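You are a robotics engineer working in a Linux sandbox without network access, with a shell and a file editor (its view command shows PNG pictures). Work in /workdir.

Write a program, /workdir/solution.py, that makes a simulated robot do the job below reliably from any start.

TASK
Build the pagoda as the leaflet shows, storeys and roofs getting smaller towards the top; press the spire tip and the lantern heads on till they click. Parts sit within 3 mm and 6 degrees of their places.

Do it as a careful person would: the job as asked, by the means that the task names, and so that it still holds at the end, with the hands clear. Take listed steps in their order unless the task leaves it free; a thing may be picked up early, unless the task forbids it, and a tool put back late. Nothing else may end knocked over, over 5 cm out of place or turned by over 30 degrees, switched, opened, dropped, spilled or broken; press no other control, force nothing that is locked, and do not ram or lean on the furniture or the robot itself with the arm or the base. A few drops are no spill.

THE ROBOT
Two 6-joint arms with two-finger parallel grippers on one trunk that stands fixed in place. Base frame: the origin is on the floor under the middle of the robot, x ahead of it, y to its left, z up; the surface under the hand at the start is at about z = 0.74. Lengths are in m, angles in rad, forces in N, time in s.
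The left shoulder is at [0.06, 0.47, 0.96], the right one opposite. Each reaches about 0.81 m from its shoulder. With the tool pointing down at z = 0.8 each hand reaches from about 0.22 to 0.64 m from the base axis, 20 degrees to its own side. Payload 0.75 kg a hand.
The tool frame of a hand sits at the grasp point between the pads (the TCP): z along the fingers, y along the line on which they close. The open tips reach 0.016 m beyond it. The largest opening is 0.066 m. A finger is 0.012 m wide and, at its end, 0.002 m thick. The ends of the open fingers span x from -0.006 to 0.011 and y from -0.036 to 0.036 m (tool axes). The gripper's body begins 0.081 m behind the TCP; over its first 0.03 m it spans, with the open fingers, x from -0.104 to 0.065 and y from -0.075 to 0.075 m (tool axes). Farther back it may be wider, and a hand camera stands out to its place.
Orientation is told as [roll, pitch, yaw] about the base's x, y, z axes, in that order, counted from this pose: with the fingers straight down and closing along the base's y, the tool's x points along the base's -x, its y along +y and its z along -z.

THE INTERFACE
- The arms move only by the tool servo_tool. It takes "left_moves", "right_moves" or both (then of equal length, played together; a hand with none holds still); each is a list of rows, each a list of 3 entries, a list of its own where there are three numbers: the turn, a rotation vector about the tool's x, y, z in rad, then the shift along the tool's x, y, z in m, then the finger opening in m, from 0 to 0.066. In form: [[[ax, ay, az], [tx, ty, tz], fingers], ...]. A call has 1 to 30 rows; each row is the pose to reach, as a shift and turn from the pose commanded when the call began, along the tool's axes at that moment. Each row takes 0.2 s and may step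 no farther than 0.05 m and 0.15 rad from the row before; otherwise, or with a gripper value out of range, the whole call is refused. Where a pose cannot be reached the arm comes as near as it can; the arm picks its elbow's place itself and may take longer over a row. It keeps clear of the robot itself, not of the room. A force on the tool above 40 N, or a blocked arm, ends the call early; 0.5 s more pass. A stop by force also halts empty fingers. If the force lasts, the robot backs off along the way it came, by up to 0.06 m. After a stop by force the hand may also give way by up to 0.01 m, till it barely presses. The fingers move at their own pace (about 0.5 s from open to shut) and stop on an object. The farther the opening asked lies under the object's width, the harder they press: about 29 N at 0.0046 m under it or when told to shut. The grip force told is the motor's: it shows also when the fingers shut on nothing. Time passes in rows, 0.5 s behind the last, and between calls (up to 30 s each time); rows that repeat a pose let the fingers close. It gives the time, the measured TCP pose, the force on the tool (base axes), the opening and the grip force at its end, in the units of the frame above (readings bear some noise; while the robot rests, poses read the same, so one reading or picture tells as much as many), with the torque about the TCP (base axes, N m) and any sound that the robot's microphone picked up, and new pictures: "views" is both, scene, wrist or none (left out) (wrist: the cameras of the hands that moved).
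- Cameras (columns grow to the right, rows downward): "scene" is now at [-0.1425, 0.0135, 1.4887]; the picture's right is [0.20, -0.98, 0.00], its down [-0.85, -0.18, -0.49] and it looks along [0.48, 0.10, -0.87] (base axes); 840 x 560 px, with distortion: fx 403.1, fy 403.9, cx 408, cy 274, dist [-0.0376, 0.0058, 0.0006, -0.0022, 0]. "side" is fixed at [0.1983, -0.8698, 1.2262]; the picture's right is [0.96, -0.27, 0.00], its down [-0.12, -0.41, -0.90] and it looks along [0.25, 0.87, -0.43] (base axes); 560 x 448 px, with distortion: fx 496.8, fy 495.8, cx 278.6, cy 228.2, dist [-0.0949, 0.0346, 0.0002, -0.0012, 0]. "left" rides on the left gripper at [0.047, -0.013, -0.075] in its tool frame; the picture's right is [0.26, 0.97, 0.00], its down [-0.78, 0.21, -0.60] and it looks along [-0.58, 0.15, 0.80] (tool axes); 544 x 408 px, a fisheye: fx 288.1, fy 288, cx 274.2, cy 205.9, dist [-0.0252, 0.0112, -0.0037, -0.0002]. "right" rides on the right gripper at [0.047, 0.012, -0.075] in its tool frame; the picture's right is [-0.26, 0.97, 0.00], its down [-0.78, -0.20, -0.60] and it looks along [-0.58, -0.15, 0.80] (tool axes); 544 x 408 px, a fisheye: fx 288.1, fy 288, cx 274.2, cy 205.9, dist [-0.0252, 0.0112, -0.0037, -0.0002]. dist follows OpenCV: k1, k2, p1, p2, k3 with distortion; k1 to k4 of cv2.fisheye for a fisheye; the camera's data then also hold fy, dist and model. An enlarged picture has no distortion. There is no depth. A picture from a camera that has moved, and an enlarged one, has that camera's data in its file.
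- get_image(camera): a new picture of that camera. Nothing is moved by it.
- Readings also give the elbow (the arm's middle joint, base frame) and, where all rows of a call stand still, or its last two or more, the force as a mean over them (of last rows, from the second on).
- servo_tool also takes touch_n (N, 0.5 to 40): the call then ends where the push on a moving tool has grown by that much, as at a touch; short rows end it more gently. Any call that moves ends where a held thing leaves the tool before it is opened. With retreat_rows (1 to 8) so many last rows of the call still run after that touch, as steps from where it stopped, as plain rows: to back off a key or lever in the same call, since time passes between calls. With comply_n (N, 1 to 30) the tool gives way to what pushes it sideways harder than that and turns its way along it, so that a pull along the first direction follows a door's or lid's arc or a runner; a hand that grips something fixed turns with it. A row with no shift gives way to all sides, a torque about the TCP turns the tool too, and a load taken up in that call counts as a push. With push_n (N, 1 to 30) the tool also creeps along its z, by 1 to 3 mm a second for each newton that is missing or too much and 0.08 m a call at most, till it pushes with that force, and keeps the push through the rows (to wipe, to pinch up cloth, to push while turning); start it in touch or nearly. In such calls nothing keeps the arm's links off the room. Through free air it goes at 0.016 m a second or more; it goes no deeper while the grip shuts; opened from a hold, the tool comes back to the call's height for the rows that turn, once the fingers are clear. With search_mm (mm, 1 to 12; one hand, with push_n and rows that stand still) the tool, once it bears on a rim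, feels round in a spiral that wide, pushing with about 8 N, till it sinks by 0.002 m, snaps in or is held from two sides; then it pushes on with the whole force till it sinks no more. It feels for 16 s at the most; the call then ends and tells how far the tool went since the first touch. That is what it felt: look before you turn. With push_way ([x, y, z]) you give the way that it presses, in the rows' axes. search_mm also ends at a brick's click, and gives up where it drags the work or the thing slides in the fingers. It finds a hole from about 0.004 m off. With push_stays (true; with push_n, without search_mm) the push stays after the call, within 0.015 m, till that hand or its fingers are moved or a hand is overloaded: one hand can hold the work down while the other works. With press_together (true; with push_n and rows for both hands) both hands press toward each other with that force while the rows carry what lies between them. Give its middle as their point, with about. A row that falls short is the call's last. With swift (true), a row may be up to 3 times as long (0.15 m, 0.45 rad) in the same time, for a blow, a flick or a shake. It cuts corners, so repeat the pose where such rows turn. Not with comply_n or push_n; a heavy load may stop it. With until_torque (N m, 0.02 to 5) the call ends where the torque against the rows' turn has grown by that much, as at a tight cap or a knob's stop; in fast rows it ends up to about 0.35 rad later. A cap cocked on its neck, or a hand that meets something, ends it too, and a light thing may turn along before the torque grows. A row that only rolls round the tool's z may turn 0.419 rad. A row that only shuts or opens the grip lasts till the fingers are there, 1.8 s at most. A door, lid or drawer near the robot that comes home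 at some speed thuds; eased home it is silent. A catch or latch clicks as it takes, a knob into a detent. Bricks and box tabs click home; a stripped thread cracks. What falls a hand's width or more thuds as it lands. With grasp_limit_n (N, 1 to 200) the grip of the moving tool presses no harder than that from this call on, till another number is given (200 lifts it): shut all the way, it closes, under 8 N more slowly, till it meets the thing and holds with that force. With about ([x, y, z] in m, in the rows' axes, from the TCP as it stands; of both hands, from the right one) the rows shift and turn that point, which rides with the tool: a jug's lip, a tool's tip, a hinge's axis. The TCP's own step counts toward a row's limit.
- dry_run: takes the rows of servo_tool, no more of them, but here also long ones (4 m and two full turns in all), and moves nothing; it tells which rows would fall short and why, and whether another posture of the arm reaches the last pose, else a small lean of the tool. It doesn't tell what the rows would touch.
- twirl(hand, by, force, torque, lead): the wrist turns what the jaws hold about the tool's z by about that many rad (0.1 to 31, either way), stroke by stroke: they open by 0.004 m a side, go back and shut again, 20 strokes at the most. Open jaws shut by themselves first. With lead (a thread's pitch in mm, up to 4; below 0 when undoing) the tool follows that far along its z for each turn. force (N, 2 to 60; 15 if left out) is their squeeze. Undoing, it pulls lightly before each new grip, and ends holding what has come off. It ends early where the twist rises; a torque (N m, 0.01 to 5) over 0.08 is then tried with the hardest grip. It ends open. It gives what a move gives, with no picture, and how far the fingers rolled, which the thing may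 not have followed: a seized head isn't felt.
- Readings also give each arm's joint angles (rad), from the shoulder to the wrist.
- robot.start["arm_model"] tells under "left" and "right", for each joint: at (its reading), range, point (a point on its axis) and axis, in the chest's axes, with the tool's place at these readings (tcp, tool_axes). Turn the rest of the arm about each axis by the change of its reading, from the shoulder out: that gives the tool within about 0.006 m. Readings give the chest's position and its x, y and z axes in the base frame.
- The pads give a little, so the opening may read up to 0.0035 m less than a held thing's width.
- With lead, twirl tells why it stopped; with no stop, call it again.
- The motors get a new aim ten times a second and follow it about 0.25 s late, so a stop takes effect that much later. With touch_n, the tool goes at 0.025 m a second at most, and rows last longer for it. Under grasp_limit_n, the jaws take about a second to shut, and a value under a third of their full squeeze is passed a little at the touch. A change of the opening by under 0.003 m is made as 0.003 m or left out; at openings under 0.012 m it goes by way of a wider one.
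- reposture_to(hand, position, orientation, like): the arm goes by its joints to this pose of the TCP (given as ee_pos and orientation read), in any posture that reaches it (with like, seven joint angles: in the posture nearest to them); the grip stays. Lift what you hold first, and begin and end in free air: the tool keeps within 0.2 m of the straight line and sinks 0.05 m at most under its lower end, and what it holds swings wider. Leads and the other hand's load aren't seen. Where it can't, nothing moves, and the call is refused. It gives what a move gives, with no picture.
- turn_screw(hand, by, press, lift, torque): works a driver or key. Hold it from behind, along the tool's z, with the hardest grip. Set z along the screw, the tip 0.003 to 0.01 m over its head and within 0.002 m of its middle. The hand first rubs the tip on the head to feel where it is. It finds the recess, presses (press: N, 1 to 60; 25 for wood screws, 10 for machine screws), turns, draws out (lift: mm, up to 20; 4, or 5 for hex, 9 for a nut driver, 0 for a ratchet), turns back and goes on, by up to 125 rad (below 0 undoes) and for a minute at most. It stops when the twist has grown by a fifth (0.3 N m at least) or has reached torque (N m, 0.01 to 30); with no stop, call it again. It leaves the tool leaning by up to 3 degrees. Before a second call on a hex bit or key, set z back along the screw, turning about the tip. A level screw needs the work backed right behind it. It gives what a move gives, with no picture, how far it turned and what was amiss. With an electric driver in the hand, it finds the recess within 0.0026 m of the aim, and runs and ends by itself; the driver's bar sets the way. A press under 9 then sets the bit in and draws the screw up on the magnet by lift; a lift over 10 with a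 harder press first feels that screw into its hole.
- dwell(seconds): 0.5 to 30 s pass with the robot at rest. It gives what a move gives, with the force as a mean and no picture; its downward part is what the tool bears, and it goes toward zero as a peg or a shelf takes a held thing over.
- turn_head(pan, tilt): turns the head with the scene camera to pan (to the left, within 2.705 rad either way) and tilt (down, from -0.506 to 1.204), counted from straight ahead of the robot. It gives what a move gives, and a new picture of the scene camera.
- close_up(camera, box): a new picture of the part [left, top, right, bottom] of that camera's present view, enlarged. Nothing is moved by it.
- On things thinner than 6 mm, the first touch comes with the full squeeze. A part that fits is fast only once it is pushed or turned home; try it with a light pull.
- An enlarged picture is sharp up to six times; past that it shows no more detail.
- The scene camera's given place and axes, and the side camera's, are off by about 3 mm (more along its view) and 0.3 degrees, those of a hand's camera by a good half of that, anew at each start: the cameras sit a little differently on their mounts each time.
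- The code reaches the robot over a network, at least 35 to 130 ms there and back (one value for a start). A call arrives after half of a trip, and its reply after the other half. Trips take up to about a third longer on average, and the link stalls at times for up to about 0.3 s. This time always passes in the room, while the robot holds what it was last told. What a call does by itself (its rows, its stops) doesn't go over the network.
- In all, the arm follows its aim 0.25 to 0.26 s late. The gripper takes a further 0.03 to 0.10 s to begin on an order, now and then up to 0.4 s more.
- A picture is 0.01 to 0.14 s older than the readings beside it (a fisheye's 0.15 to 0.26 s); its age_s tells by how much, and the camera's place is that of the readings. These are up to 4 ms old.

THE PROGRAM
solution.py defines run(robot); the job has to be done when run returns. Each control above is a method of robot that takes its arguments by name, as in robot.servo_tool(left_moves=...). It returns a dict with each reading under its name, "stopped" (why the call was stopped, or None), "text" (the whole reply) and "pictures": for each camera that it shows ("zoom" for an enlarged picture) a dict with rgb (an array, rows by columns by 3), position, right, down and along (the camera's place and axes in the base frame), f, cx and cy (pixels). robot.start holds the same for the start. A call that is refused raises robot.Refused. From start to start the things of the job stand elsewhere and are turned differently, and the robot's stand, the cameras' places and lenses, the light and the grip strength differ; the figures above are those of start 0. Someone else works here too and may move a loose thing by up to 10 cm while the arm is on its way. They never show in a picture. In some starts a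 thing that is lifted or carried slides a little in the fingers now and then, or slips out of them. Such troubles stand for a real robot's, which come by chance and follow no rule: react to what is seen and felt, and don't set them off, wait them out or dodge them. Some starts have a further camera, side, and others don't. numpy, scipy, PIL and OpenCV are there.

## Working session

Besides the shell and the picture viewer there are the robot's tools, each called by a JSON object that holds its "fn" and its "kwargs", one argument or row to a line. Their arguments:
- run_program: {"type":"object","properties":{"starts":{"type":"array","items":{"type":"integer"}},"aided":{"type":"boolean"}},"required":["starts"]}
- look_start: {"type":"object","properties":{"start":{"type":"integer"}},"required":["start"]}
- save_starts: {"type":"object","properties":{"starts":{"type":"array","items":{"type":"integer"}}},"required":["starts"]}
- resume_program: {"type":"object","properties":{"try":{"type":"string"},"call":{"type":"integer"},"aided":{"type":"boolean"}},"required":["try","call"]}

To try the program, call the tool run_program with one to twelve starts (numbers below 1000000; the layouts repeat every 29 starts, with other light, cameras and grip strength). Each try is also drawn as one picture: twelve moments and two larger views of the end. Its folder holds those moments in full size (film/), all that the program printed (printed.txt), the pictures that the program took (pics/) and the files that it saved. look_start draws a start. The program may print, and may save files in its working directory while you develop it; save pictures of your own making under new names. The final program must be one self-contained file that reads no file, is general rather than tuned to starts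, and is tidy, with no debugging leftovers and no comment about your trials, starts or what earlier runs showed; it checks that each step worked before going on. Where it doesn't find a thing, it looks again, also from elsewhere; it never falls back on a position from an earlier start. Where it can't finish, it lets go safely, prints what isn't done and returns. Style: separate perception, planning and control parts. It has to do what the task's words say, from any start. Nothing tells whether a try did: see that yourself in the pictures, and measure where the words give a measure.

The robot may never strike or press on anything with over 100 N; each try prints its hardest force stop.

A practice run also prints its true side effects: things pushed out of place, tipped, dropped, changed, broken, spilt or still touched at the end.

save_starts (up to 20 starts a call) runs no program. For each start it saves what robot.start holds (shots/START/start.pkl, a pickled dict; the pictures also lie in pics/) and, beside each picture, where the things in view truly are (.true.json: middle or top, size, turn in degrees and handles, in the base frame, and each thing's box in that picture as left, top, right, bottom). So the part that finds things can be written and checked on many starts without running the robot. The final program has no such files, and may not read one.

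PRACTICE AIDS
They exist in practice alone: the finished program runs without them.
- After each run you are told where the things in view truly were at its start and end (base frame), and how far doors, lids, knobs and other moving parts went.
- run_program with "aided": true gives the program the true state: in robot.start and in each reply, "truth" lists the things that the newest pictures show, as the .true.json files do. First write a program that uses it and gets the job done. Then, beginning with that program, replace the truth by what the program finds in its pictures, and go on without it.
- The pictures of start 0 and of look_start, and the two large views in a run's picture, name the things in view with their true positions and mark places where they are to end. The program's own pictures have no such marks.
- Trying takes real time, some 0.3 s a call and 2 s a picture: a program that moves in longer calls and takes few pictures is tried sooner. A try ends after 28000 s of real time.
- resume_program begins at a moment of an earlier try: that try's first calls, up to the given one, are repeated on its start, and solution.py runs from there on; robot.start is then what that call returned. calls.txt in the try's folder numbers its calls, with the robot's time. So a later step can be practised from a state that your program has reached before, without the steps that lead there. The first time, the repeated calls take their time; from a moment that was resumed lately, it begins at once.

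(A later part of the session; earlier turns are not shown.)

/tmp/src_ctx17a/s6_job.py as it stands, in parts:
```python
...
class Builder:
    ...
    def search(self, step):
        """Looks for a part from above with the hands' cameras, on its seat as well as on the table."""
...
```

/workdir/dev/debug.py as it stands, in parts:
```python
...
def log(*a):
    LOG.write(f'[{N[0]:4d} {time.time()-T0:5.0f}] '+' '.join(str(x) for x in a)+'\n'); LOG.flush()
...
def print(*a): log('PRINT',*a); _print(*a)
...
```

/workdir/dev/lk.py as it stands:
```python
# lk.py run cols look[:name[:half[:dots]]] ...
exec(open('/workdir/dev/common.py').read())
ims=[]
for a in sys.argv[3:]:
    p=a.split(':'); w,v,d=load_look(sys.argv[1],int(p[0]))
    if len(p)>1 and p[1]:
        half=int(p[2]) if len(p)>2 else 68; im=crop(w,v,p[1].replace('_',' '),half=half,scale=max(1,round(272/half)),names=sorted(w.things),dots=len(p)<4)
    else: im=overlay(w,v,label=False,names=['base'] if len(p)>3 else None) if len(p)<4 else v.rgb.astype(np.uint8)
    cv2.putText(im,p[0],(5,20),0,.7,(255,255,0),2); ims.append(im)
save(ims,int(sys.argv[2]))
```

```bash
cd /workdir && cat src/s3_world.py | sed -n 1,330p
```

```text
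FIXTURES, ROOFS = ("leaflet", "roof tray", "parts tray"), tuple(f"roof {n}" for n in range(1, 6))
VIVID = ("red", "gold")  # the colours that stand out on a roof
# Things are searched for in this order, each group among what the groups before it leave unexplained.
SEARCH_ORDER = (("base",), ("leaflet",), ("roof tray", "parts tray"), ROOFS, tuple(f"storey {n}" for n in range(1, 6)),
                ("spire", "ring 1", "ring 2", "ring 3", "tip"), ("stairs", "head 1", "head 2", "post 1", "post 2"))
WORK_AREA = np.array([[0.15, -0.8], [1.0, 1.1]])
SHARP = 1.5 / MM  # pixels per metre from which small parts show well
CLEAR_FIT = 0.8  # a storey or roof that fits worse may be overturned, or lie on top of something
JOINT_ERROR = np.diag((np.array([0.7, 0.7, 0.9, 1.5, 2.0, 4.5]) * DEG) ** 2)
TOOL_ERROR = spread(1.2, 1.2, 1.2, 0.3, 0.3, 0.3)
PINCH, FINGERTIPS = np.array([[3.6, 0, 11], [3.6, 0, 15.5]]) * MM
PIN_INSIDE = 3.5 * MM  # how far a pin reaches into a part that holds on it but hasn't clicked
FOREARM_SHAPE = Shape().solid(rectangle(90, 90, -30), rectangle(90, 90, 330))


def kind_of(name):
    return KINDS.get(name) or KINDS[name.rsplit(" ", 1)[0]]


class World:
    """What is known of the arms, the cameras and the things on the table, and how pictures change it."""

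    def __init__(self, cameras):
        self.belief = Belief()
        self.things, self.seated, self.table = set(), set(), WORK_AREA
        self.mirages, self.failed_holds = [], []
        self.opening, self.hands, self.last_seen_from = {}, {}, {}
        self.belief.put("scene", None, np.eye(4), spread(3, 3, 4, 0.3, 0.3, 0.3))
        for side, (tool, camera) in cameras.items():
            self.belief.put(f"{side} arm", None, tool, JOINT_ERROR)
            self.belief.put(f"{side} hand", f"{side} arm", np.eye(4), TOOL_ERROR)
            self.belief.put(side, f"{side} hand", invert(tool) @ camera, spread(1.2, 1.2, 2, 0.15, 0.15, 0.15))
            self.last_seen_from[side] = tool
        self.pose = self.belief.pose

    def read_arm(self, side, q, opening):
        self.belief.read_joints(side, q)
        if abs(opening - self.opening.get(side, -1)) > 0.2 * MM:
            self.opening[side], self.hands[side] = opening, hand_shape(opening)

    def joints(self, side):
        return inverse(side, self.pose(f"{side} hand"))

    def age_arms(self):
        """What is known of a hand's error holds only near the posture it was learnt in."""
        for side in SIDES:
            tool = forward(side, self.belief.readings[side])
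            way = untwist(invert(self.last_seen_from[side]) @ tool)
            distance = norm(way[:3]) + 0.1 * norm(way[3:])
            if distance > 0.3 * MM:
                self.belief.fade(f"{side} hand", np.exp(-(distance / 0.25) ** 2 / 2 - 0.003), TOOL_ERROR)
                self.last_seen_from[side] = tool

    def held(self, side):
        return next((name for name in self.things if self.belief.parent[name] == f"{side} hand"), None)

    def mounted(self, name):
        return name in self.things and self.belief.parent[name] == "base"

    def loose(self, name):
        return name in self.things and self.belief.parent[name] is None

    def dismiss(self, name):
        """A close look hasn't shown a thing, so what the head camera sees at that place may be a mirage."""
        self.things.remove(name)
        self.mirages.append((kind_of(name), spot(self.pose(name), kind_of(name).shape.centre)))

    def grasp(self, side, name, grip):
        """The fingers have closed on a part: it is now between their middles and square to them."""
        hand = f"{side} hand"
        self.belief.attach(name, hand)
        off = untwist(invert(grip @ shift(*PINCH)) @ invert(self.belief.local[name]) @ shift(*PINCH))
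        centred = invert(grip @ shift(*PINCH) @ twist(off * [1, 0, 1, 0, 1, 0]) @ shift(*-PINCH))
        self.belief.loosen(name, self.in_hand(name, 0.3, 3, 0.3, 3, 1, 3))
        self.belief.constrain(hand, name, centred, self.in_hand(name, 30, 0.25, 30, 0.7, 30, 0.5))

    def in_hand(self, name, *deviations):
        """Covariance of a held part from deviations in the tool's axes, about the fingertips."""
        carry = adjoint(invert(self.belief.local[name]) @ shift(*PINCH))
        return carry @ spread(*deviations) @ carry.T

    def on_floor(self, name, *deviations):
        """Covariance of a part from deviations in the base's axes."""
        carry = adjoint(invert(self.pose(name)) @ shift(*self.pose(name)[:3, 3]))
        return carry @ spread(*deviations) @ carry.T

    def rest_on_floor(self, name):
        """A part that was let go has sunk into its nearest rest."""
        pose, kind = self.pose(name), kind_of(name)
        rest = max(kind.rests, key=lambda each: ((each @ kind.turns)[:, 2, :3] @ pose[2, :3]).max())
        if abs(rest[2, 2]) < 0.9:
            pose = pose @ spin(2, np.arctan2(pose[2, 1], pose[2, 0]) - np.arctan2(rest[2, 1], rest[2, 0]))
        self.belief.put(name, None, self.grounded(kind, pose, rest), kind.looseness(rest, 8))

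    def grounded(self, kind, pose, rest):
        """The pose near this one in which a thing has this rest on the floor."""
        footing = pose @ invert(rest)
        height = self.floor(footing[None, :2, 3])[0] if kind.shape.radius < 0.1 else TABLE
        return shift(*footing[:2, 3], height) @ spin(2, np.arctan2(footing[1, 0], footing[0, 0])) @ rest

    def seat(self, name, support, pose):
        """A part stands in its seat, which is at this pose, and may lean within its play."""
        seat, play = invert(self.pose(support)) @ pose, kind_of(name).play
        self.belief.put(name, "base", invert(self.pose("base")) @ pose, spread(5, 5, 5, 8, 8, 5))
        self.belief.constrain(support, name, seat, spread(0.3, 0.3, 0.4, play, play, 1))
        self.belief.loosen("base", spread(0.3, 0.3, 0, 0, 0, 0.2))
        self.seated.add(name)

    def relocate_base(self, view):
        """Searches for a base that was moved; what stands on it has gone along."""
        carried = {name for name in self.things if self.mounted(name)}
        self.things -= carried | {"base"}
        self.detect(view, ["base"])
        self.things |= carried | {"base"}

    def floor(self, places):
        """Height of the table, a tray or the base at places (x, y)."""
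        points = np.c_[places, np.zeros(len(places))]
        height = np.full(len(places), TABLE)
        for name, half, y, z in (("roof tray", (170, 135), 0, 6), ("parts tray", (160, 130), 0, 6),
                                 ("base", (83, 88), 0, 14), ("base", (42, 42), 25, 30)):
            if name in self.things:
                local = apply(invert(self.pose(name)), points + TABLE * UP)[:, :2] / MM - [0, y]
                height[(abs(local) < half).all(1)] = TABLE + z * MM
        return height

    def screens(self, view, point, radius, skip=()):
        """The shapes that may hide a ball given in the camera's axes, with their poses and margins."""
        to_camera = invert(self.pose(view.camera))
        found = [(kind_of(name).shape, to_camera @ self.pose(name), -0.8 * MM)
                 for name in sorted(self.things) if name not in skip]
        for side in SIDES:
            own = side == view.camera
            found.append((self.hands[side], to_camera @ self.pose(f"{side} hand"), (0.5 if own else 2.5) * MM))
            found += [] if own else [(FOREARM_SHAPE, to_camera @ frame, 0.0)
                                     for frame in links(side, self.joints(side))[1:3]]
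        near = []
        for shape, pose, grow in found:
            centre = spot(pose, shape.centre)
            along = np.clip(centre @ point / (point @ point), 0, 1)
            if norm(centre - along * point) < shape.radius + radius:
                near.append((shape, pose, grow))
        return near

    @contextlib.contextmanager
    def imagining(self, side, tool):
        """For a moment, believes the hand to be elsewhere."""
        real = self.belief.local[f"{side} arm"]
        self.belief.local[f"{side} arm"] = tool @ invert(self.belief.local[f"{side} hand"])
        yield
        self.belief.local[f"{side} arm"] = real

    @contextlib.contextmanager
    def without(self, names):
        """For a moment, believes these things to be gone."""
        real = self.things
        self.things = real - set(names)
        yield
        self.things = real

    def outline(self, view, name):
        shape, pose = kind_of(name).shape, invert(self.pose(view.camera)) @ self.pose(name)
        return Outline(view, shape, pose, self.screens(view, spot(pose, shape.centre), shape.radius, [name]))

    def calibrate(self, view):
        """Finds where a hand's camera sits, from the open fingers in its picture."""
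        side = view.camera
        pose, jacobian = self.belief.relative(side, f"{side} hand")
        cov = jacobian @ self.belief.cov @ jacobian.T + spread(0.15, 0.15, 0.15, 0.03, 0.03, 0.03)
        match = best_match(view, self.hands[side], pose, cov, [])
        if match and match.support > 0.25:
            self.belief.absorb(jacobian, cov, untwist(invert(pose) @ match.pose), match.information)

    def match(self, view, name, doubt=0.0):
        """Looks for a thing near where it is believed to be; doubt widens the search.

        The thinner a thing is, the less its size in the picture is trusted to tell its distance.
        """
        shape = kind_of(name).shape
        pose, jacobian = self.belief.relative(view.camera, name)
        cov = (jacobian @ self.belief.cov @ jacobian.T + spread(0.12, 0.12, 0.12, 0.1, 0.1, 0.1) + doubt
               + in_depth(shape, pose, 0.08 * norm(pose[:3, 3]) / shape.corners[:, 0].max()))
        screens = self.screens(view, spot(pose, shape.centre), shape.radius, [name])
        return best_match(view, shape, pose, cov, screens), pose, jacobian, cov

    def doubt(self, name):
        """Which node has moved if a thing was nudged or has slid in the fingers, and the covariance of that."""
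        node = "base" if name in self.seated else name
        parent, wobble = self.belief.parent[node], min(kind_of(node).wobble, 0.5)
        if parent is None:
            return node, self.on_floor(node, 4, 4, 0.3, wobble, wobble, 5)
        if parent == "base":
            return node, self.on_floor(node, 3, 3, 2, 6, 6, 2)
        return node, self.in_hand(node, 3, 0.5, 3, 2, 8, 1)

    def observe(self, view, name, least=None, doubtful=False):
        """Updates the belief from one thing in a picture. Returns the match, or None if it isn't convincing.

        A doubtful thing is also looked for farther off; only a clear fit may move the base that way.
        """
        self.age_arms()
        shaded = kind_of(name).folds == ROUND and name == self.held(view.camera)
        least = least or min(kind_of(name).faintest, 0.32 if shaded else 1)
        match, pose, jacobian, cov = self.match(view, name)
        if doubtful:
            node, doubt = self.doubt(name)
            carry = jacobian[:, self.belief.slot[node]]
            wider = self.match(view, name, carry @ doubt @ carry.T)
            found, needed = wider[0], max(least, match.support + 0.08 if match else 0)
            if found and found.support > needed and (node != "base" or found.count > 40 and found.support > 0.55):
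                self.belief.loosen(node, doubt)
                match, pose, jacobian, cov = wider
        if match is None or match.support < least or match.surprise > 60:
            return None
        self.belief.absorb(jacobian, cov, untwist(invert(pose) @ match.pose), match.information)
        return match

    def update(self, view, doubtful=()):
        """Observes the things that a picture should show. Returns those it shows, and those plainly missing.

        A false fit of the first thing would spoil all others, so a poor outcome is tried anew with another first.
        """
        self.age_arms()
        outlines = {name: self.outline(view, name) for name in sorted(self.things)}
        weights = {name: len(outline) * min(outline.scale.mean() / SHARP, 1) ** 3
                   for name, outline in outlines.items() if len(outline) >= 12}
        names, best = sorted(weights, key=lambda name: -weights[name]), (-np.inf, self.belief.saved(), {})
        for first in names[:4]:
            before = self.belief.saved()
            matches = {name: self.observe(view, name, doubtful=name in doubtful)
                       for name in dict.fromkeys([first, *names])}
            quality = sum(weights[name] * match.support for name, match in matches.items() if match)
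            if quality > 1.02 * best[0]:
                best = quality, self.belief.saved(), matches
            self.belief.restore(before)
            if quality > 0.7 * sum(weights.values()):
                break
        self.belief.restore(best[1])
        seen = {name for name, match in best[2].items() if match}
        return seen, {name for name in set(names) - seen if outlines[name].scale.mean() > 0.75 * SHARP
                      and len(outlines[name]) > max(25, 0.6 * outlines[name].total)}

    def suppose(self, view, name, pose, pin):
        """Tries whether a thing that has gone stands on the base at about this pose, or leans on its pin."""
        self.belief.put(name, "base", invert(self.pose("base")) @ pose, spread(2, 2, 3, 5, 5, 3))
        if self.observe(view, name, 0.6):
            self.things.add(name)
        if pin is not None:
            self.reconsider(view, name, pin)
        return name in self.things

    def reconsider(self, view, name, pin=None):
        """Tries whether a thing lies quite differently, about its middle or on a pin; tells if that fits better."""
        kind, parent, now = kind_of(name), self.belief.parent[name], self.match(view, name)[0]
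        with self.without([name]):
            if pin is None:
                match = self.tumbled(view, kind, spot(self.pose(name), kind.shape.centre), loose=parent is None)
            else:
                match = self.tumbled(view, kind, pin, PIN_INSIDE * UP, loose=False)
            if match is None or match.visible < 0.5 or match.support < 0.55:
                return False
            if parent is None and self.overlaps(kind, self.pose(view.camera) @ match.pose):
                return False
        if now and name in self.things and (match.support < now.support + 0.1 or match.evidence < 1.15 * now.evidence):
            return False
        self.enter(view, name, parent, self.pose(view.camera) @ match.pose, kind.about_middle(3, 4))
        return True

    def enter(self, view, name, parent, pose, cov):
        """Takes in a thing that a picture shows at about this pose."""
        kind = kind_of(name)
        if name.startswith("storey") and upside_down(view, kind.width, invert(self.pose(view.camera)) @ pose):
            flip = shift(*2 * kind.shape.centre) @ UPSIDE_DOWN
            pose, cov = pose @ flip, adjoint(flip) @ cov @ adjoint(flip).T
        self.belief.put(name, parent, invert(self.pose(parent)) @ pose, cov)
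        self.things.add(name)
        self.observe(view, name, 0.2)

    def floor_grid(self, view, step, height=0.0):
        """A grid of places over the table, where the picture shows them, and whether it does."""
        places = np.stack(np.meshgrid(*[np.arange(a, b, step) for a, b in self.table.T]), -1)
        points = np.c_[places.reshape(-1, 2), self.floor(places.reshape(-1, 2)) + height]
        seen = apply(invert(self.pose(view.camera)), points).reshape(*places.shape[:2], 3)
        return places, view.pixels(seen), view.shows(seen)

    def find_table(self, view):
        """The table is the largest patch of the colour that prevails in front of the robot."""
        places, pixels, shown = self.floor_grid(view, 0.005)
        hues, light = lookup(view.hues(), pixels), lookup(view.rgb, pixels).mean(-1)
        near = shown & (abs(places - [0.5, 0.15]) < [0.18, 0.55]).all(-1) & (light > 40)
        samples = hues[near][::20]
        wood = samples[(norm(samples[:, None] - samples, axis=-1) < 0.09).sum(1).argmax()]
        alike = shown & (norm(hues - wood, axis=-1) < 0.16)
        alike &= light > 0.55 * np.median(light[alike])
        labels = cv2.connectedComponents(cv2.morphologyEx(alike.astype(np.uint8), cv2.MORPH_OPEN, np.ones((3, 3))))[1]
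        top = labels == np.bincount(labels[labels > 0]).argmax()
        xs, ys = places[0, top.sum(0) > 0.1 * top.sum(0).max(), 0], places[top.sum(1) > 0.1 * top.sum(1).max(), 0, 1]
        self.table = np.array([[xs.min(), ys.min()], [xs.max(), ys.max()]])

    def colour_cast(self, view, hues, free):
        """How the hues of this picture differ from the nominal ones, judged by the bare table and trays."""
        places, pixels, shown = self.floor_grid(view, 0.01)
        shown &= lookup(free, pixels) > 0
        if (unclipped := shown & ~lookup(view.clipped(), pixels).any(-1)).sum() > 0.15 * shown.sum():
            shown = unclipped
        raised = self.floor(places[shown]) > TABLE
        casts = lookup(hues, pixels)[shown] - np.where(raised[:, None], HUES["tray"][:2], HUES["wood"][:2])
        casts = casts[::1 + len(casts) // 600]
        agreeing = norm(casts[:, None] - casts, axis=-1) < 0.07
        return casts[agreeing[agreeing.sum(1).argmax()]].mean(0) if len(casts) else np.zeros(2)

    def colour_seeds(self, view, kind, like, free, count):
        """Places on the floor where the picture has a patch of the kind's colour that nothing known explains."""
        radius = kind.shape.radius
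        height = spot(kind.rests[0], kind.shape.centre)[2]
        places, pixels, shown = self.floor_grid(view, np.clip(radius / 5, 0.003, 0.02), height)
        if not shown.any():
            return []
        distance = np.median(norm(np.c_[places[shown], np.full(shown.sum(), TABLE)] - self.pose(view.camera)[:3, 3],
                                  axis=1))
        width = 0.4 * radius * view.focal[0] / distance
        shrink = max(1.0, width / 4)
        small = cv2.resize(np.dstack([like, free]), None, fx=1 / shrink, fy=1 / shrink, interpolation=cv2.INTER_AREA)
        near, around = (lookup(cv2.GaussianBlur(small, (0, 0), k * width / shrink), pixels / shrink) for k in (1, 3))
        score = shown * (near[..., 0] - (radius < 0.04) * near[..., 1] * around[..., 0] / (around[..., 1] + 0.01))
        return peaks(places[score > 0.03], score[score > 0.03], 0.75 * radius, count)

    def edge_seeds(self, view, kind, rests, free, count):
        """Places on the floor where the picture has unexplained edges like those the kind would have there."""
        to_camera, height = invert(self.pose(view.camera)), self.pose(view.camera)[2, 3] - TABLE
```

```bash
cd /workdir && OMP_NUM_THREADS=1 python dev/lk.py 045_start281 3 33:post_1:68 34 35:post_1:68 36 37:post_1:90 38
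```

```text
(no output)
```

View /workdir/pics/x.png

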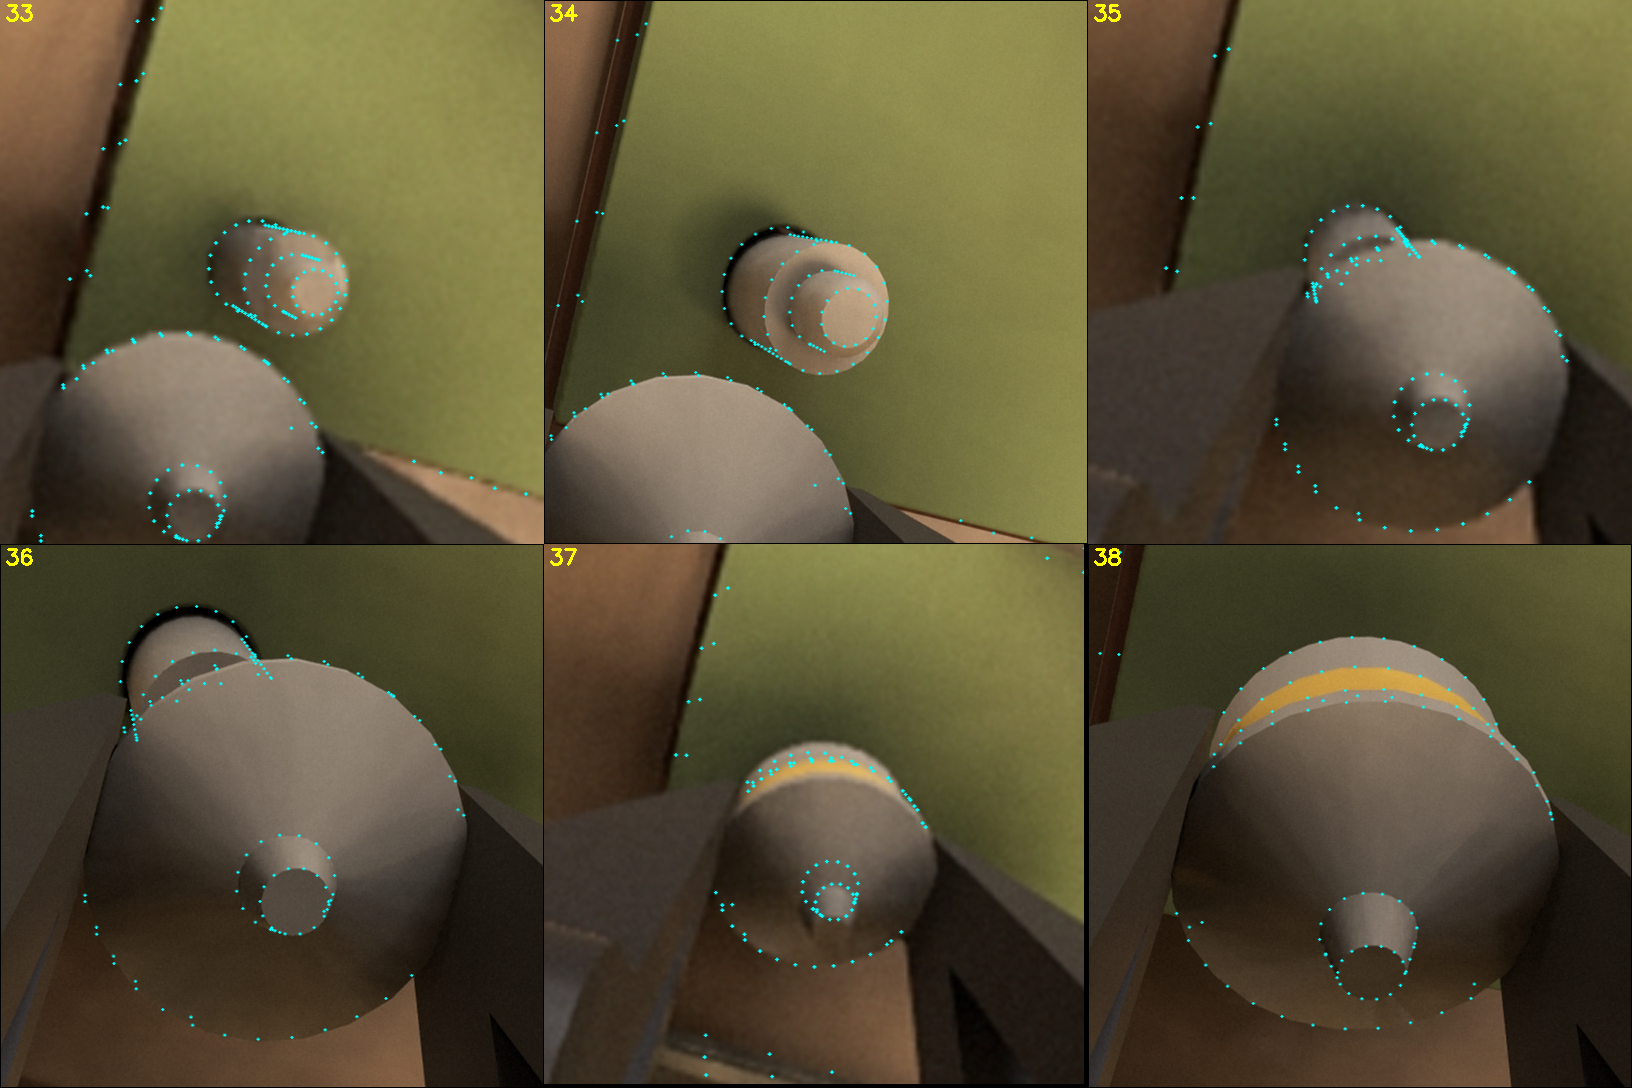

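```bash
cd /workdir && OMP_NUM_THREADS=1 python dev/lk.py 045_start281 3 39:head_1:90 40 42 43 44:head_1:136 45; cat src/s5_control.py
```

```text
# ======================================================================================================
# Control
# ======================================================================================================

# How far each joint stays behind its aim after turning forwards, and backwards; refined while the arm works.
USUAL_LAG = np.array([[-5, 7, 4, -3, -3, -4], [5, 35, 14, 3, 2, 4]]) * 1e-3
STICKING = np.array([1.5, 1.0, 2.0, 3.0, 2.5, 4.0]) * 1e-3
RUN_UPS = np.array(list(itertools.product((-1, 1), repeat=6))) * np.array([8, 12, 10, 16, 18, 16]) * 1e-3
JOINT_STIFFNESS = np.array([70.0, 265.0, 227.0, 45.0, 65.0, 20.0])
STEERING = np.array([0.05, 0.15, 0.15, 1.0, 1.0, 0.0])  # small corrections are left to the wrist, which sticks least
# Forces: a touch, one that sets a part square, the most that a grip holds against, the most that is used.
TOUCH, SQUARING, SLIPPING, HARDEST = 5.5, 14.0, 12.5, 33.0


class Trouble(Exception):
    """Something isn't as believed. The cure is to back off and look again."""


def read_pose(reply, side):
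    pose = shift(*reply[f"{side}_ee_pos"])
    pose[:3, :3] = Rotation.from_euler("xyz", reply[f"{side}_orientation"]).as_matrix()
    return pose @ TOOL_DOWN


class Arm:
    """Moves one arm. Its joints stick, so each is aimed beyond its goal by the lag it has in that direction."""

    def __init__(self, rig, side):
        self.rig, self.side, self.world = rig, side, rig.world
        self.aim, self.grip = self.reading, 0.066
        self.lags, self.backwards = USUAL_LAG.copy(), np.zeros(6, int)

    @property
    def reading(self):
        return self.world.belief.readings[self.side]

    @property
    def tool(self):
        return self.world.pose(f"{self.side} hand")

    @property
    def force(self):
        """How hard the tool presses down; about 2 N of it are the joints' friction."""
        return self.rig.forces[self.side][2]

    @property
    def lag(self):
        return self.lags[self.backwards, range(6)]

    def reading_for(self, tool):
        belief = self.world.belief
        return inverse(self.side, tool @ invert(belief.local[f"{self.side} hand"])) - belief.offsets[self.side]

    def jacobian(self, point):
        return arm_jacobian(self.side, self.reading + self.world.belief.offsets[self.side], spot(self.tool, point))

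    def error(self, goal, point):
        """The way from the tool to a goal, for a point on the tool, in the base's axes."""
        return np.r_[spot(goal, point) - spot(self.tool, point), untwist(goal @ invert(self.tool))[3:]]

    def send(self, aims, grips=(), rests=2):
        """Plays joint aims, then finger openings, then rows at rest."""
        aims = list(densify(self.side, [self.aim, *aims], 0.035, 0.12)[1:])
        rows = [(aim, self.grip) for aim in aims] + [((aims or [self.aim])[-1], grip) for grip in grips]
        rows += rows[-1:] * rests
        for first in range(0, len(rows), 24):
            chunk, origin = rows[first:first + 24], invert(forward(self.side, self.aim))
            steps = [untwist(origin @ forward(self.side, aim)).tolist() for aim, _ in chunk]
            moves = [[step[3:], step[:3], float(grip)] for step, (_, grip) in zip(steps, chunk)]
            reply = self.rig.call("servo_tool", views="none", **{f"{self.side}_moves": moves})
            self.aim, self.grip = chunk[-1]
            self.heed(reply)

    def set_aim(self, aim):
        """A short move by the joints, which is more exact than rows are."""
        pose = forward(self.side, aim) @ TOOL_DOWN
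        reply = self.rig.call("reposture_to", hand=self.side, position=pose[:3, 3].tolist(),
                              orientation=Rotation.from_matrix(pose[:3, :3]).as_euler("xyz").tolist(),
                              like=self.rig.joint_angles[self.side])
        self.aim = aim
        self.heed(reply)

    def heed(self, reply):
        """A stop is trouble, unless it only tells that empty fingers have come off something they pressed on."""
        reason = reply["stopped"] or "out of reach" * ("out of reach" in reply["text"])
        if reason:
            self.aim = self.reading
            if self.world.held(self.side) or "left the tool" not in reason:
                raise Trouble(f"the {self.side} arm was stopped: {reason}")

    def aims_along(self, path):
        """Aims that lead through joint readings; a joint that turns back first takes up its slack."""
        aims, before, moved = [], self.reading, np.zeros(6, bool)
        for goal in path:
            moving = abs(goal - before) > STICKING
            self.backwards = np.where(moving, goal < before, self.backwards)
            if not aims:
                aims.append(self.aim + 0.8 * moving * (before - self.lag - self.aim))
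            before, moved = np.where(moving, goal, before), moved | moving
            aims.append(np.where(moved, before - self.lag, self.aim))
        return aims

    def travel(self, goal):
        """Goes to joint angles by a way that is clear."""
        way = transit(self.world, self.side, goal, self.grip)
        if way is None:
            raise Trouble(f"the {self.side} arm has no clear way")
        self.send(self.aims_along(self.reading_for(forward(self.side, densify(self.side, way, 0.03, 0.1)[1:]))))

    def line(self, *goals, stride=0.008):
        """Goes in straight lines."""
        poses = [self.tool]
        for goal in goals:
            start = poses[-1]
            way = untwist(invert(start) @ goal)
            count = int(max(norm(way[:3]) / stride, norm(way[3:]) / 0.05)) + 1
            poses += [start @ twist(way * (k + 1) / count) for k in range(count)]
        self.send(self.aims_along(self.reading_for(np.array(poses[1:]))))

    def fingers(self, *openings):
        self.send([], openings, rests=1)

    def step(self, goal, learning=0.0):
        """A short move to joint readings; in free air it can teach the lags."""
        moving = abs(goal - self.reading) > STICKING
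        self.set_aim(self.aims_along([goal])[-1])
        if learning and self.force > 2 * TOUCH:
            raise Trouble(f"the {self.side} hand has met something")
        self.lags[self.backwards, range(6)] += learning * moving * (self.reading - goal)
        self.lags = np.clip(self.lags, USUAL_LAG - 0.025, USUAL_LAG + 0.025)

    def approach(self, goal, point, onward, leeway):
        """Brings a point on the tool to its goal, ready to go on in the direction onward.

        Joints that slide come to rest more evenly than joints that are nudged, so each trial takes a run-up.
        The first stops short, as the lags aren't known yet. A tool that has overshot isn't drawn back.
        """
        target, short = (self.reading_for(shift(*-way * onward) @ goal) for way in (0, 0.003))
        astray = norm(RUN_UPS @ self.jacobian(point)[:3].T - 0.009 * onward, axis=1)
        run_up = RUN_UPS[np.argmin(astray + 1.3 * np.maximum(0, np.sign(RUN_UPS) * (short - target)).sum(1))]
        self.step(short - run_up, 0.5)
        self.step(short, 0.9)
        for trial in range(6):
            if trial or norm(np.cross(self.error(goal, point)[:3], onward)) > 1.5 * leeway[0]:
                self.step(target - run_up, 0.5)
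            self.step(target, 0.5)
            error = self.error(goal, point)
            if (abs(error) < leeway * (1 + 0.25 * trial)).all() or error[:3] @ onward < -0.002:
                break

    def bear_down(self, goal, point, force):
        """Adds this much downward force at a point on the tool, and steers that point over its goal."""
        reach, aside = self.jacobian(point)[:3], self.error(goal, point)[:3] * [1, 1, 0]
        steering = STEERING * (np.linalg.pinv(reach * STEERING) @ aside) * min(0.6, 2 * MM / norm(aside))
        self.set_aim(self.aim + steering - force * reach[2] / JOINT_STIFFNESS)

    def lower(self, goal, point, firm, stride=0.004):
        """Goes down to the goal in short steps, or until something bears a firm push. Tells how far above it ends."""
        height, stuck = -self.error(goal, point)[2], 0
        while height > 1.2 * MM and stuck < 7 and self.force < firm + (0 if stuck else 4):
            if self.force > TOUCH:
                self.bear_down(goal, point, 2.5)
            else:
                self.step(self.reading_for(raised(goal, max(height - stride, 0) - stuck * MM)))
            before, height = height, -self.error(goal, point)[2]
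            stuck = stuck + 1 if before - height < MM else 0
        return height

    def press(self, goal, point, most):
        """Pushes down towards the goal, harder and harder until it clicks, then on to set the part square.

        The push grows only while the point is over its goal. It ends if the point slips aside or sinks too deep.
        """
        held_firm, nearest = 0, np.inf
        for _ in range(40):
            error, clicked = self.error(goal, point), self.rig.task in self.rig.clicked
            aside, firm = norm(error[:2]), self.force > (SQUARING if clicked else most)
            held_firm, nearest = held_firm + firm, min(nearest, aside)
            if held_firm > 2 or aside > nearest + 0.005 or error[2] > 0.003 * clicked:
                break
            self.bear_down(goal, point, 0.0 if firm or aside > 1.2 * MM else 3.0)
        for _ in range(8):
            if self.force > 1.5 * TOUCH:
                self.bear_down(goal, point, -min(0.4 * self.force, 7.0))

    def relax(self):
        """Takes the load off the joints without moving."""
        self.set_aim(self.reading - self.lags.mean(0))


class Rig:
    """The robot, with the world as its readings and pictures tell it. A click counts for the part named by task."""

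    def __init__(self, robot):
        self.robot, start = robot, robot.start
        self.joint_angles, self.forces = {}, {}
        self.task, self.clicked, self.thudded = None, set(), False
        self.world = World({side: (read_pose(start, side), given_pose(start["pictures"][side])) for side in SIDES})
        self.take(start)
        self.arms = {side: Arm(self, side) for side in SIDES}
        self.views = {side: View(side, start["pictures"][side]) for side in SIDES}

    def take(self, reply):
        for side in SIDES:
            if f"{side}_ee_pos" in reply:
                self.world.read_arm(side, inverse(side, read_pose(reply, side)), reply[f"{side}_grip_width"])
                self.joint_angles[side] = list(reply[f"{side}_joint angles"])
                self.forces[side] = reply[f"{side}_ft_force"]
        heard = reply["text"].partition("heard:")[2].partition("\n")[0]
        if "click" in heard or "snap" in heard:
            self.clicked.add(self.task)
        self.thudded |= "thud" in heard
        return reply

    def call(self, control, **arguments):
        try:
            return self.take(getattr(self.robot, control)(**arguments))
        except self.robot.Refused as refusal:
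            raise Trouble(f"{control} was refused: {refusal}") from refusal

    def picture(self, camera):
        self.views[camera] = View(camera, self.call("get_image", camera=camera)["pictures"][camera])
        return self.views[camera]

    def close_up(self, camera, points, columns=1, rows=1):
        """An enlarged picture, in so many tiles, of the part of a camera's view that holds these points."""
        wide = self.views[camera]
        pixels = np.clip(wide.pixels(apply(invert(self.world.pose(camera)), points)), 0, wide.size)
        low, high, count = pixels.min(0), pixels.max(0), np.array([columns, rows])
        aspect = np.array([1.0, 2 / 3 if camera == "scene" else 1.0])
        size = np.minimum(aspect * max(100, (((high - low) / count + 12) / aspect).max()), wide.size)
        tiles = []
        for index in itertools.product(range(columns), range(rows)):
            corner = np.clip(low + (high - low) * (np.array(index) + 0.5) / count - size / 2, 0, wide.size - size)
            box = [int(value) for value in np.r_[corner, corner + size]]
            tiles.append(self.call("close_up", camera=camera, box=box)["pictures"]["zoom"])
        return View(camera, mosaic(tiles))
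```

View /workdir/pics/x.png

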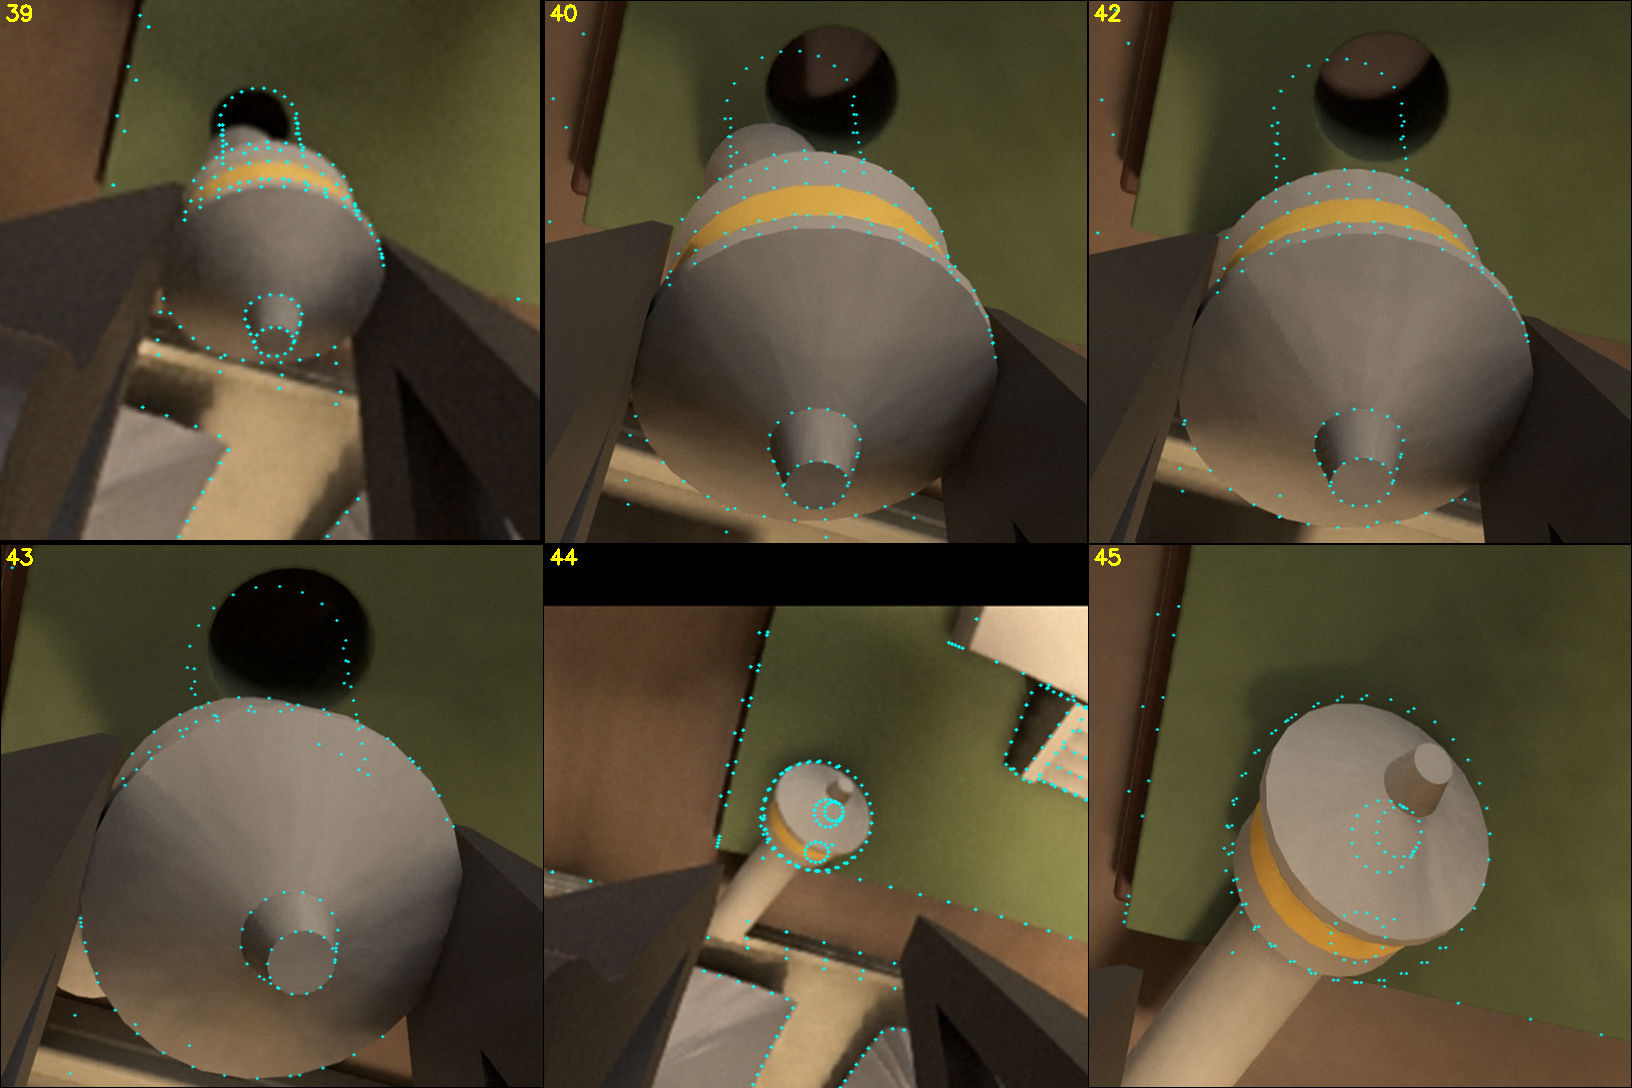

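```bash
cd /workdir && grep -h "seat post" runs/045_start281/log.txt | head -2; cat > /tmp/h1.py <<'EOF'
import glob,re,numpy as np
rows=[]
for f in sorted(glob.glob('/workdir/runs/0[34]*/log.txt')):
    run=f.split('/')[-2]
    if int(run[:3])<36: continue
    cur=None
    for l in open(f):
        m=re.search(r'MOUNT (head \d|tip) (\w+) .* lean(\d+) .* q\[(.*)\]',l)
        if m: cur=dict(run=run,name=m[1],side=m[2],lean=int(m[3]),q=[float(x) for x in m[4].split()],low=[],push=[]); rows.append(cur); continue
        if re.search(r'\] [A-Z]{4}',l) and 'REPLY' not in l: cur=None
        if cur is not None and '  lower ' in l:
            cur['low'].append([[float(x) for x in g] for g in re.findall(r'\[(\S+) (\S+) (\S+)\](-?\d+)',l.split('tilt')[0])])
        if cur is not None and 'push_on' in l: cur['push'].append((len(cur['low']),l.split('push_on')[1].strip()))
for kind in ('head','tip'):
    R=[r for r in rows if r['name'].startswith(kind) and r['low']]
    print(kind,len(R),'attempts',np.bincount([len(r['low']) for r in R]))
    e=np.array([r['low'][0][-1] for r in R]); h=-e[:,2]-4
    print(' end height pct',np.percentile(h,[0,5,25,50,75,90,95,100]).round(1),'drift',np.percentile(np.hypot(e[:,0],e[:,1]),[25,50,75,90,95,100]).round(1))
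    for r in R:
        if len(r['low'])>1 or np.hypot(*r['low'][0][-1][:2])>2.5: print('  ',r['run'],r['name'],r['side'],r['lean'],r['q'][1:3],r['q'][5],[l[-1] for l in r['low'] if l],r['push'])
EOF
python /tmp/h1.py
```

```text
[ 134   373]   seat post 1 [0.3 -0.4 0.9] tilt 0.1 truth err None
[ 165   441]   seat post 2 [0.3 0.4 0.7] tilt 0.5 truth err None
head 94 attempts [ 0 73 14  5  2]
 end height pct [0.3 4.2 5.7 6.4 7.2 8.9 8.9 9.6] drift [0.4 0.8 1.4 2.1 2.6 4.3]
   036_start106 head 1 left 15 [0.69, 1.46] -0.49 [[0.6, -0.3, -11.3, 9.0], [-0.1, 0.9, -11.0, 9.0]] [(2, 'True pin in part [0.8 -1.2 3.5] tilt 0')]
   036_start113 head 1 left 15 [0.61, 1.62] -0.47 [[-1.2, 1.5, -11.3, 8.0], [-1.0, 0.6, -10.6, 10.0]] [(2, 'True pin in part [0.1 -0.6 3.9] tilt 1')]
   037_start90 head 1 left 0 [0.78, 1.26] -0.89 [[-1.2, 1.7, -12.9, 8.0], [-0.2, 1.7, -9.4, 8.0]] []
   037_start97 head 1 left 15 [0.42, 1.96] -0.48 [[-0.1, 0.8, -11.4, 8.0], [1.2, -0.5, -10.8, 9.0]] []
   037_start97 head 2 right 30 [0.99, 0.94] 2.17 [[-2.2, -2.5, -11.3, 7.0]] []
   037_start99 head 2 left 30 [0.74, 1.45] 0.51 [[-0.3, 0.4, -11.7, 8.0], [-0.5, 0.0, -10.8, 10.0]] []
   038_start150 head 2 right 15 [0.95, 0.94] -0.33 [[-0.2, 0.2, -11.4, 9.0], [-1.4, -1.0, -10.6, 9.0]] [(2, 'True pin in part [-0.3 -0.7 4.4] tilt 1')]
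   038_start164 head 2 right 15 [0.95, 0.95] 2.33 [[0.0, -3.4, -13.6, 8.0], [-1.7, -4.4, -13.5, 9.0], [0.8, -0.6, -9.7, 9.0]] [(3, 'True pin in part [0.7 -1.0 9.6] tilt 0')]
   038_start172 head 2 right 0 [0.93, 0.96] 1.11 [[-0.2, 0.4, -12.9, 8.0], [0.1, 0.3, -12.6, 7.0], [0.3, -0.4, -9.2, 9.0]] [(3, 'True pin in part [-0.6 -0.6 6.2] tilt 3')]
   040_start175 head 1 left 30 [0.89, 1.14] -2.07 [[-0.3, 1.1, -11.9, 7.0], [-1.4, 1.1, -11.3, 10.0], [-1.0, 1.3, -10.8, 8.0]] [(3, 'True pin in part [0.3 -0.0 4.0] tilt 2')]
   040_start178 head 2 left 15 [0.87, 1.1] 0.05 [[0.4, 0.6, -11.4, 9.0], [-1.2, 1.2, -11.5, 7.0], [-0.3, 0.4, -11.3, 8.0]] [(3, 'True pin in part [0.4 1.1 8.8] tilt 0')]
   040_start199 head 1 left 15 [0.54, 1.74] -0.3 [[-1.0, 1.3, -11.3, 7.0], [0.5, -1.0, -10.4, 8.0]] [(2, 'True pin in part [1.3 -1.3 4.2] tilt 0')]
   041_start184 head 2 right 30 [0.98, 0.96] 2.13 [[-1.7, -4.0, -13.4, 7.0], [-0.1, 0.4, -10.2, 12.0]] [(2, 'True pin in part [-0.2 0.4 4.3] tilt 0')]
   041_start185 head 2 left 0 [0.69, 1.41] -0.87 [[-2.5, 1.3, -10.9, 7.0]] [(1, 'True pin in part [-1.7 -0.3 5.5] tilt 12')]
   041_start207 head 2 left 15 [0.88, 1.07] 0.38 [[-0.7, 0.6, -12.9, 9.0], [-1.6, 0.3, -7.2, 11.0]] [(2, 'True pin in part [-1.0 -0.2 10.0] tilt 1')]
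   044_start237 head 2 right 15 [0.96, 0.92] -0.34 [[-0.8, -1.1, -12.9, 10.0], [-0.6, -0.8, -8.9, 8.0]] [(2, 'True pin in part [0.9 -0.1 9.6] tilt 0')]
   044_start248 head 2 right 30 [0.91, 1.09] 2.1 [[-1.0, -2.2, -13.3, 7.0], [0.3, -1.8, -12.7, 10.0], [-1.9, -3.1, -13.0, 9.0], [0.6, -0.2, -8.9, 11.0]] [(4, 'True pin in part [0.0 1.4 5.5] tilt 0')]
   044_start252 head 1 left 15 [0.86, 1.12] -2.1 [[-0.9, 1.8, -13.2, 7.0], [-0.7, 0.4, -10.5, 8.0]] [(2, 'True pin in part [-0.8 -0.8 4.1] tilt 0')]
   045_start273 head 2 left 30 [0.74, 1.45] 0.51 [[-0.8, 0.2, -11.8, 9.0], [-0.6, 0.2, -11.5, 9.0], [-0.6, -0.5, -11.1, 8.0]] [(3, 'True pin in part [0.9 -0.4 4.1] tilt 1')]
   045_start274 head 1 left 0 [0.75, 1.31] -0.8 [[-0.3, 0.8, -12.5, 12.0], [-0.5, 0.3, -9.3, 7.0]] [(2, 'True pin in part [-1.0 -1.4 7.1] tilt 0')]
   045_start277 head 1 left 0 [0.72, 1.37] 0.9 [[-1.5, 1.1, -13.0, 7.0], [-0.7, 0.8, -8.4, 10.0]] [(2, 'True pin in part [-0.3 0.9 10.5] tilt 0')]
   045_start281 head 1 left 15 [0.87, 1.11] -2.09 [[-2.7, 1.5, -12.9, 10.0], [0.6, 5.3, -16.8, 9.0], [0.4, 4.5, -14.9, 7.0], [-0.5, -1.1, 0.1, -2.0]] [(4, 'True pin in part [-1.0 1.1 13.2] tilt 16')]
   045_start282 head 2 left 0 [0.88, 1.05] 1.02 [[-0.9, -0.2, -12.9, 10.0], [-0.1, -0.8, -7.5, 9.0]] [(2, 'True pin in part [0.3 0.7 9.2] tilt 0')]
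tip 37 attempts [ 0 37]
 end height pct [-1.4 -1.   2.9  4.2  5.1  5.7  6.   6.8] drift [0.7 1.  1.4 1.7 1.8 2.8]
   045_start273 tip left 45 [0.14, 1.7] -1.51 [[-2.1, 1.8, -9.0, 10.0]] [(1, 'True pin in part [1.1 0.4 6.5] tilt 0')]
```

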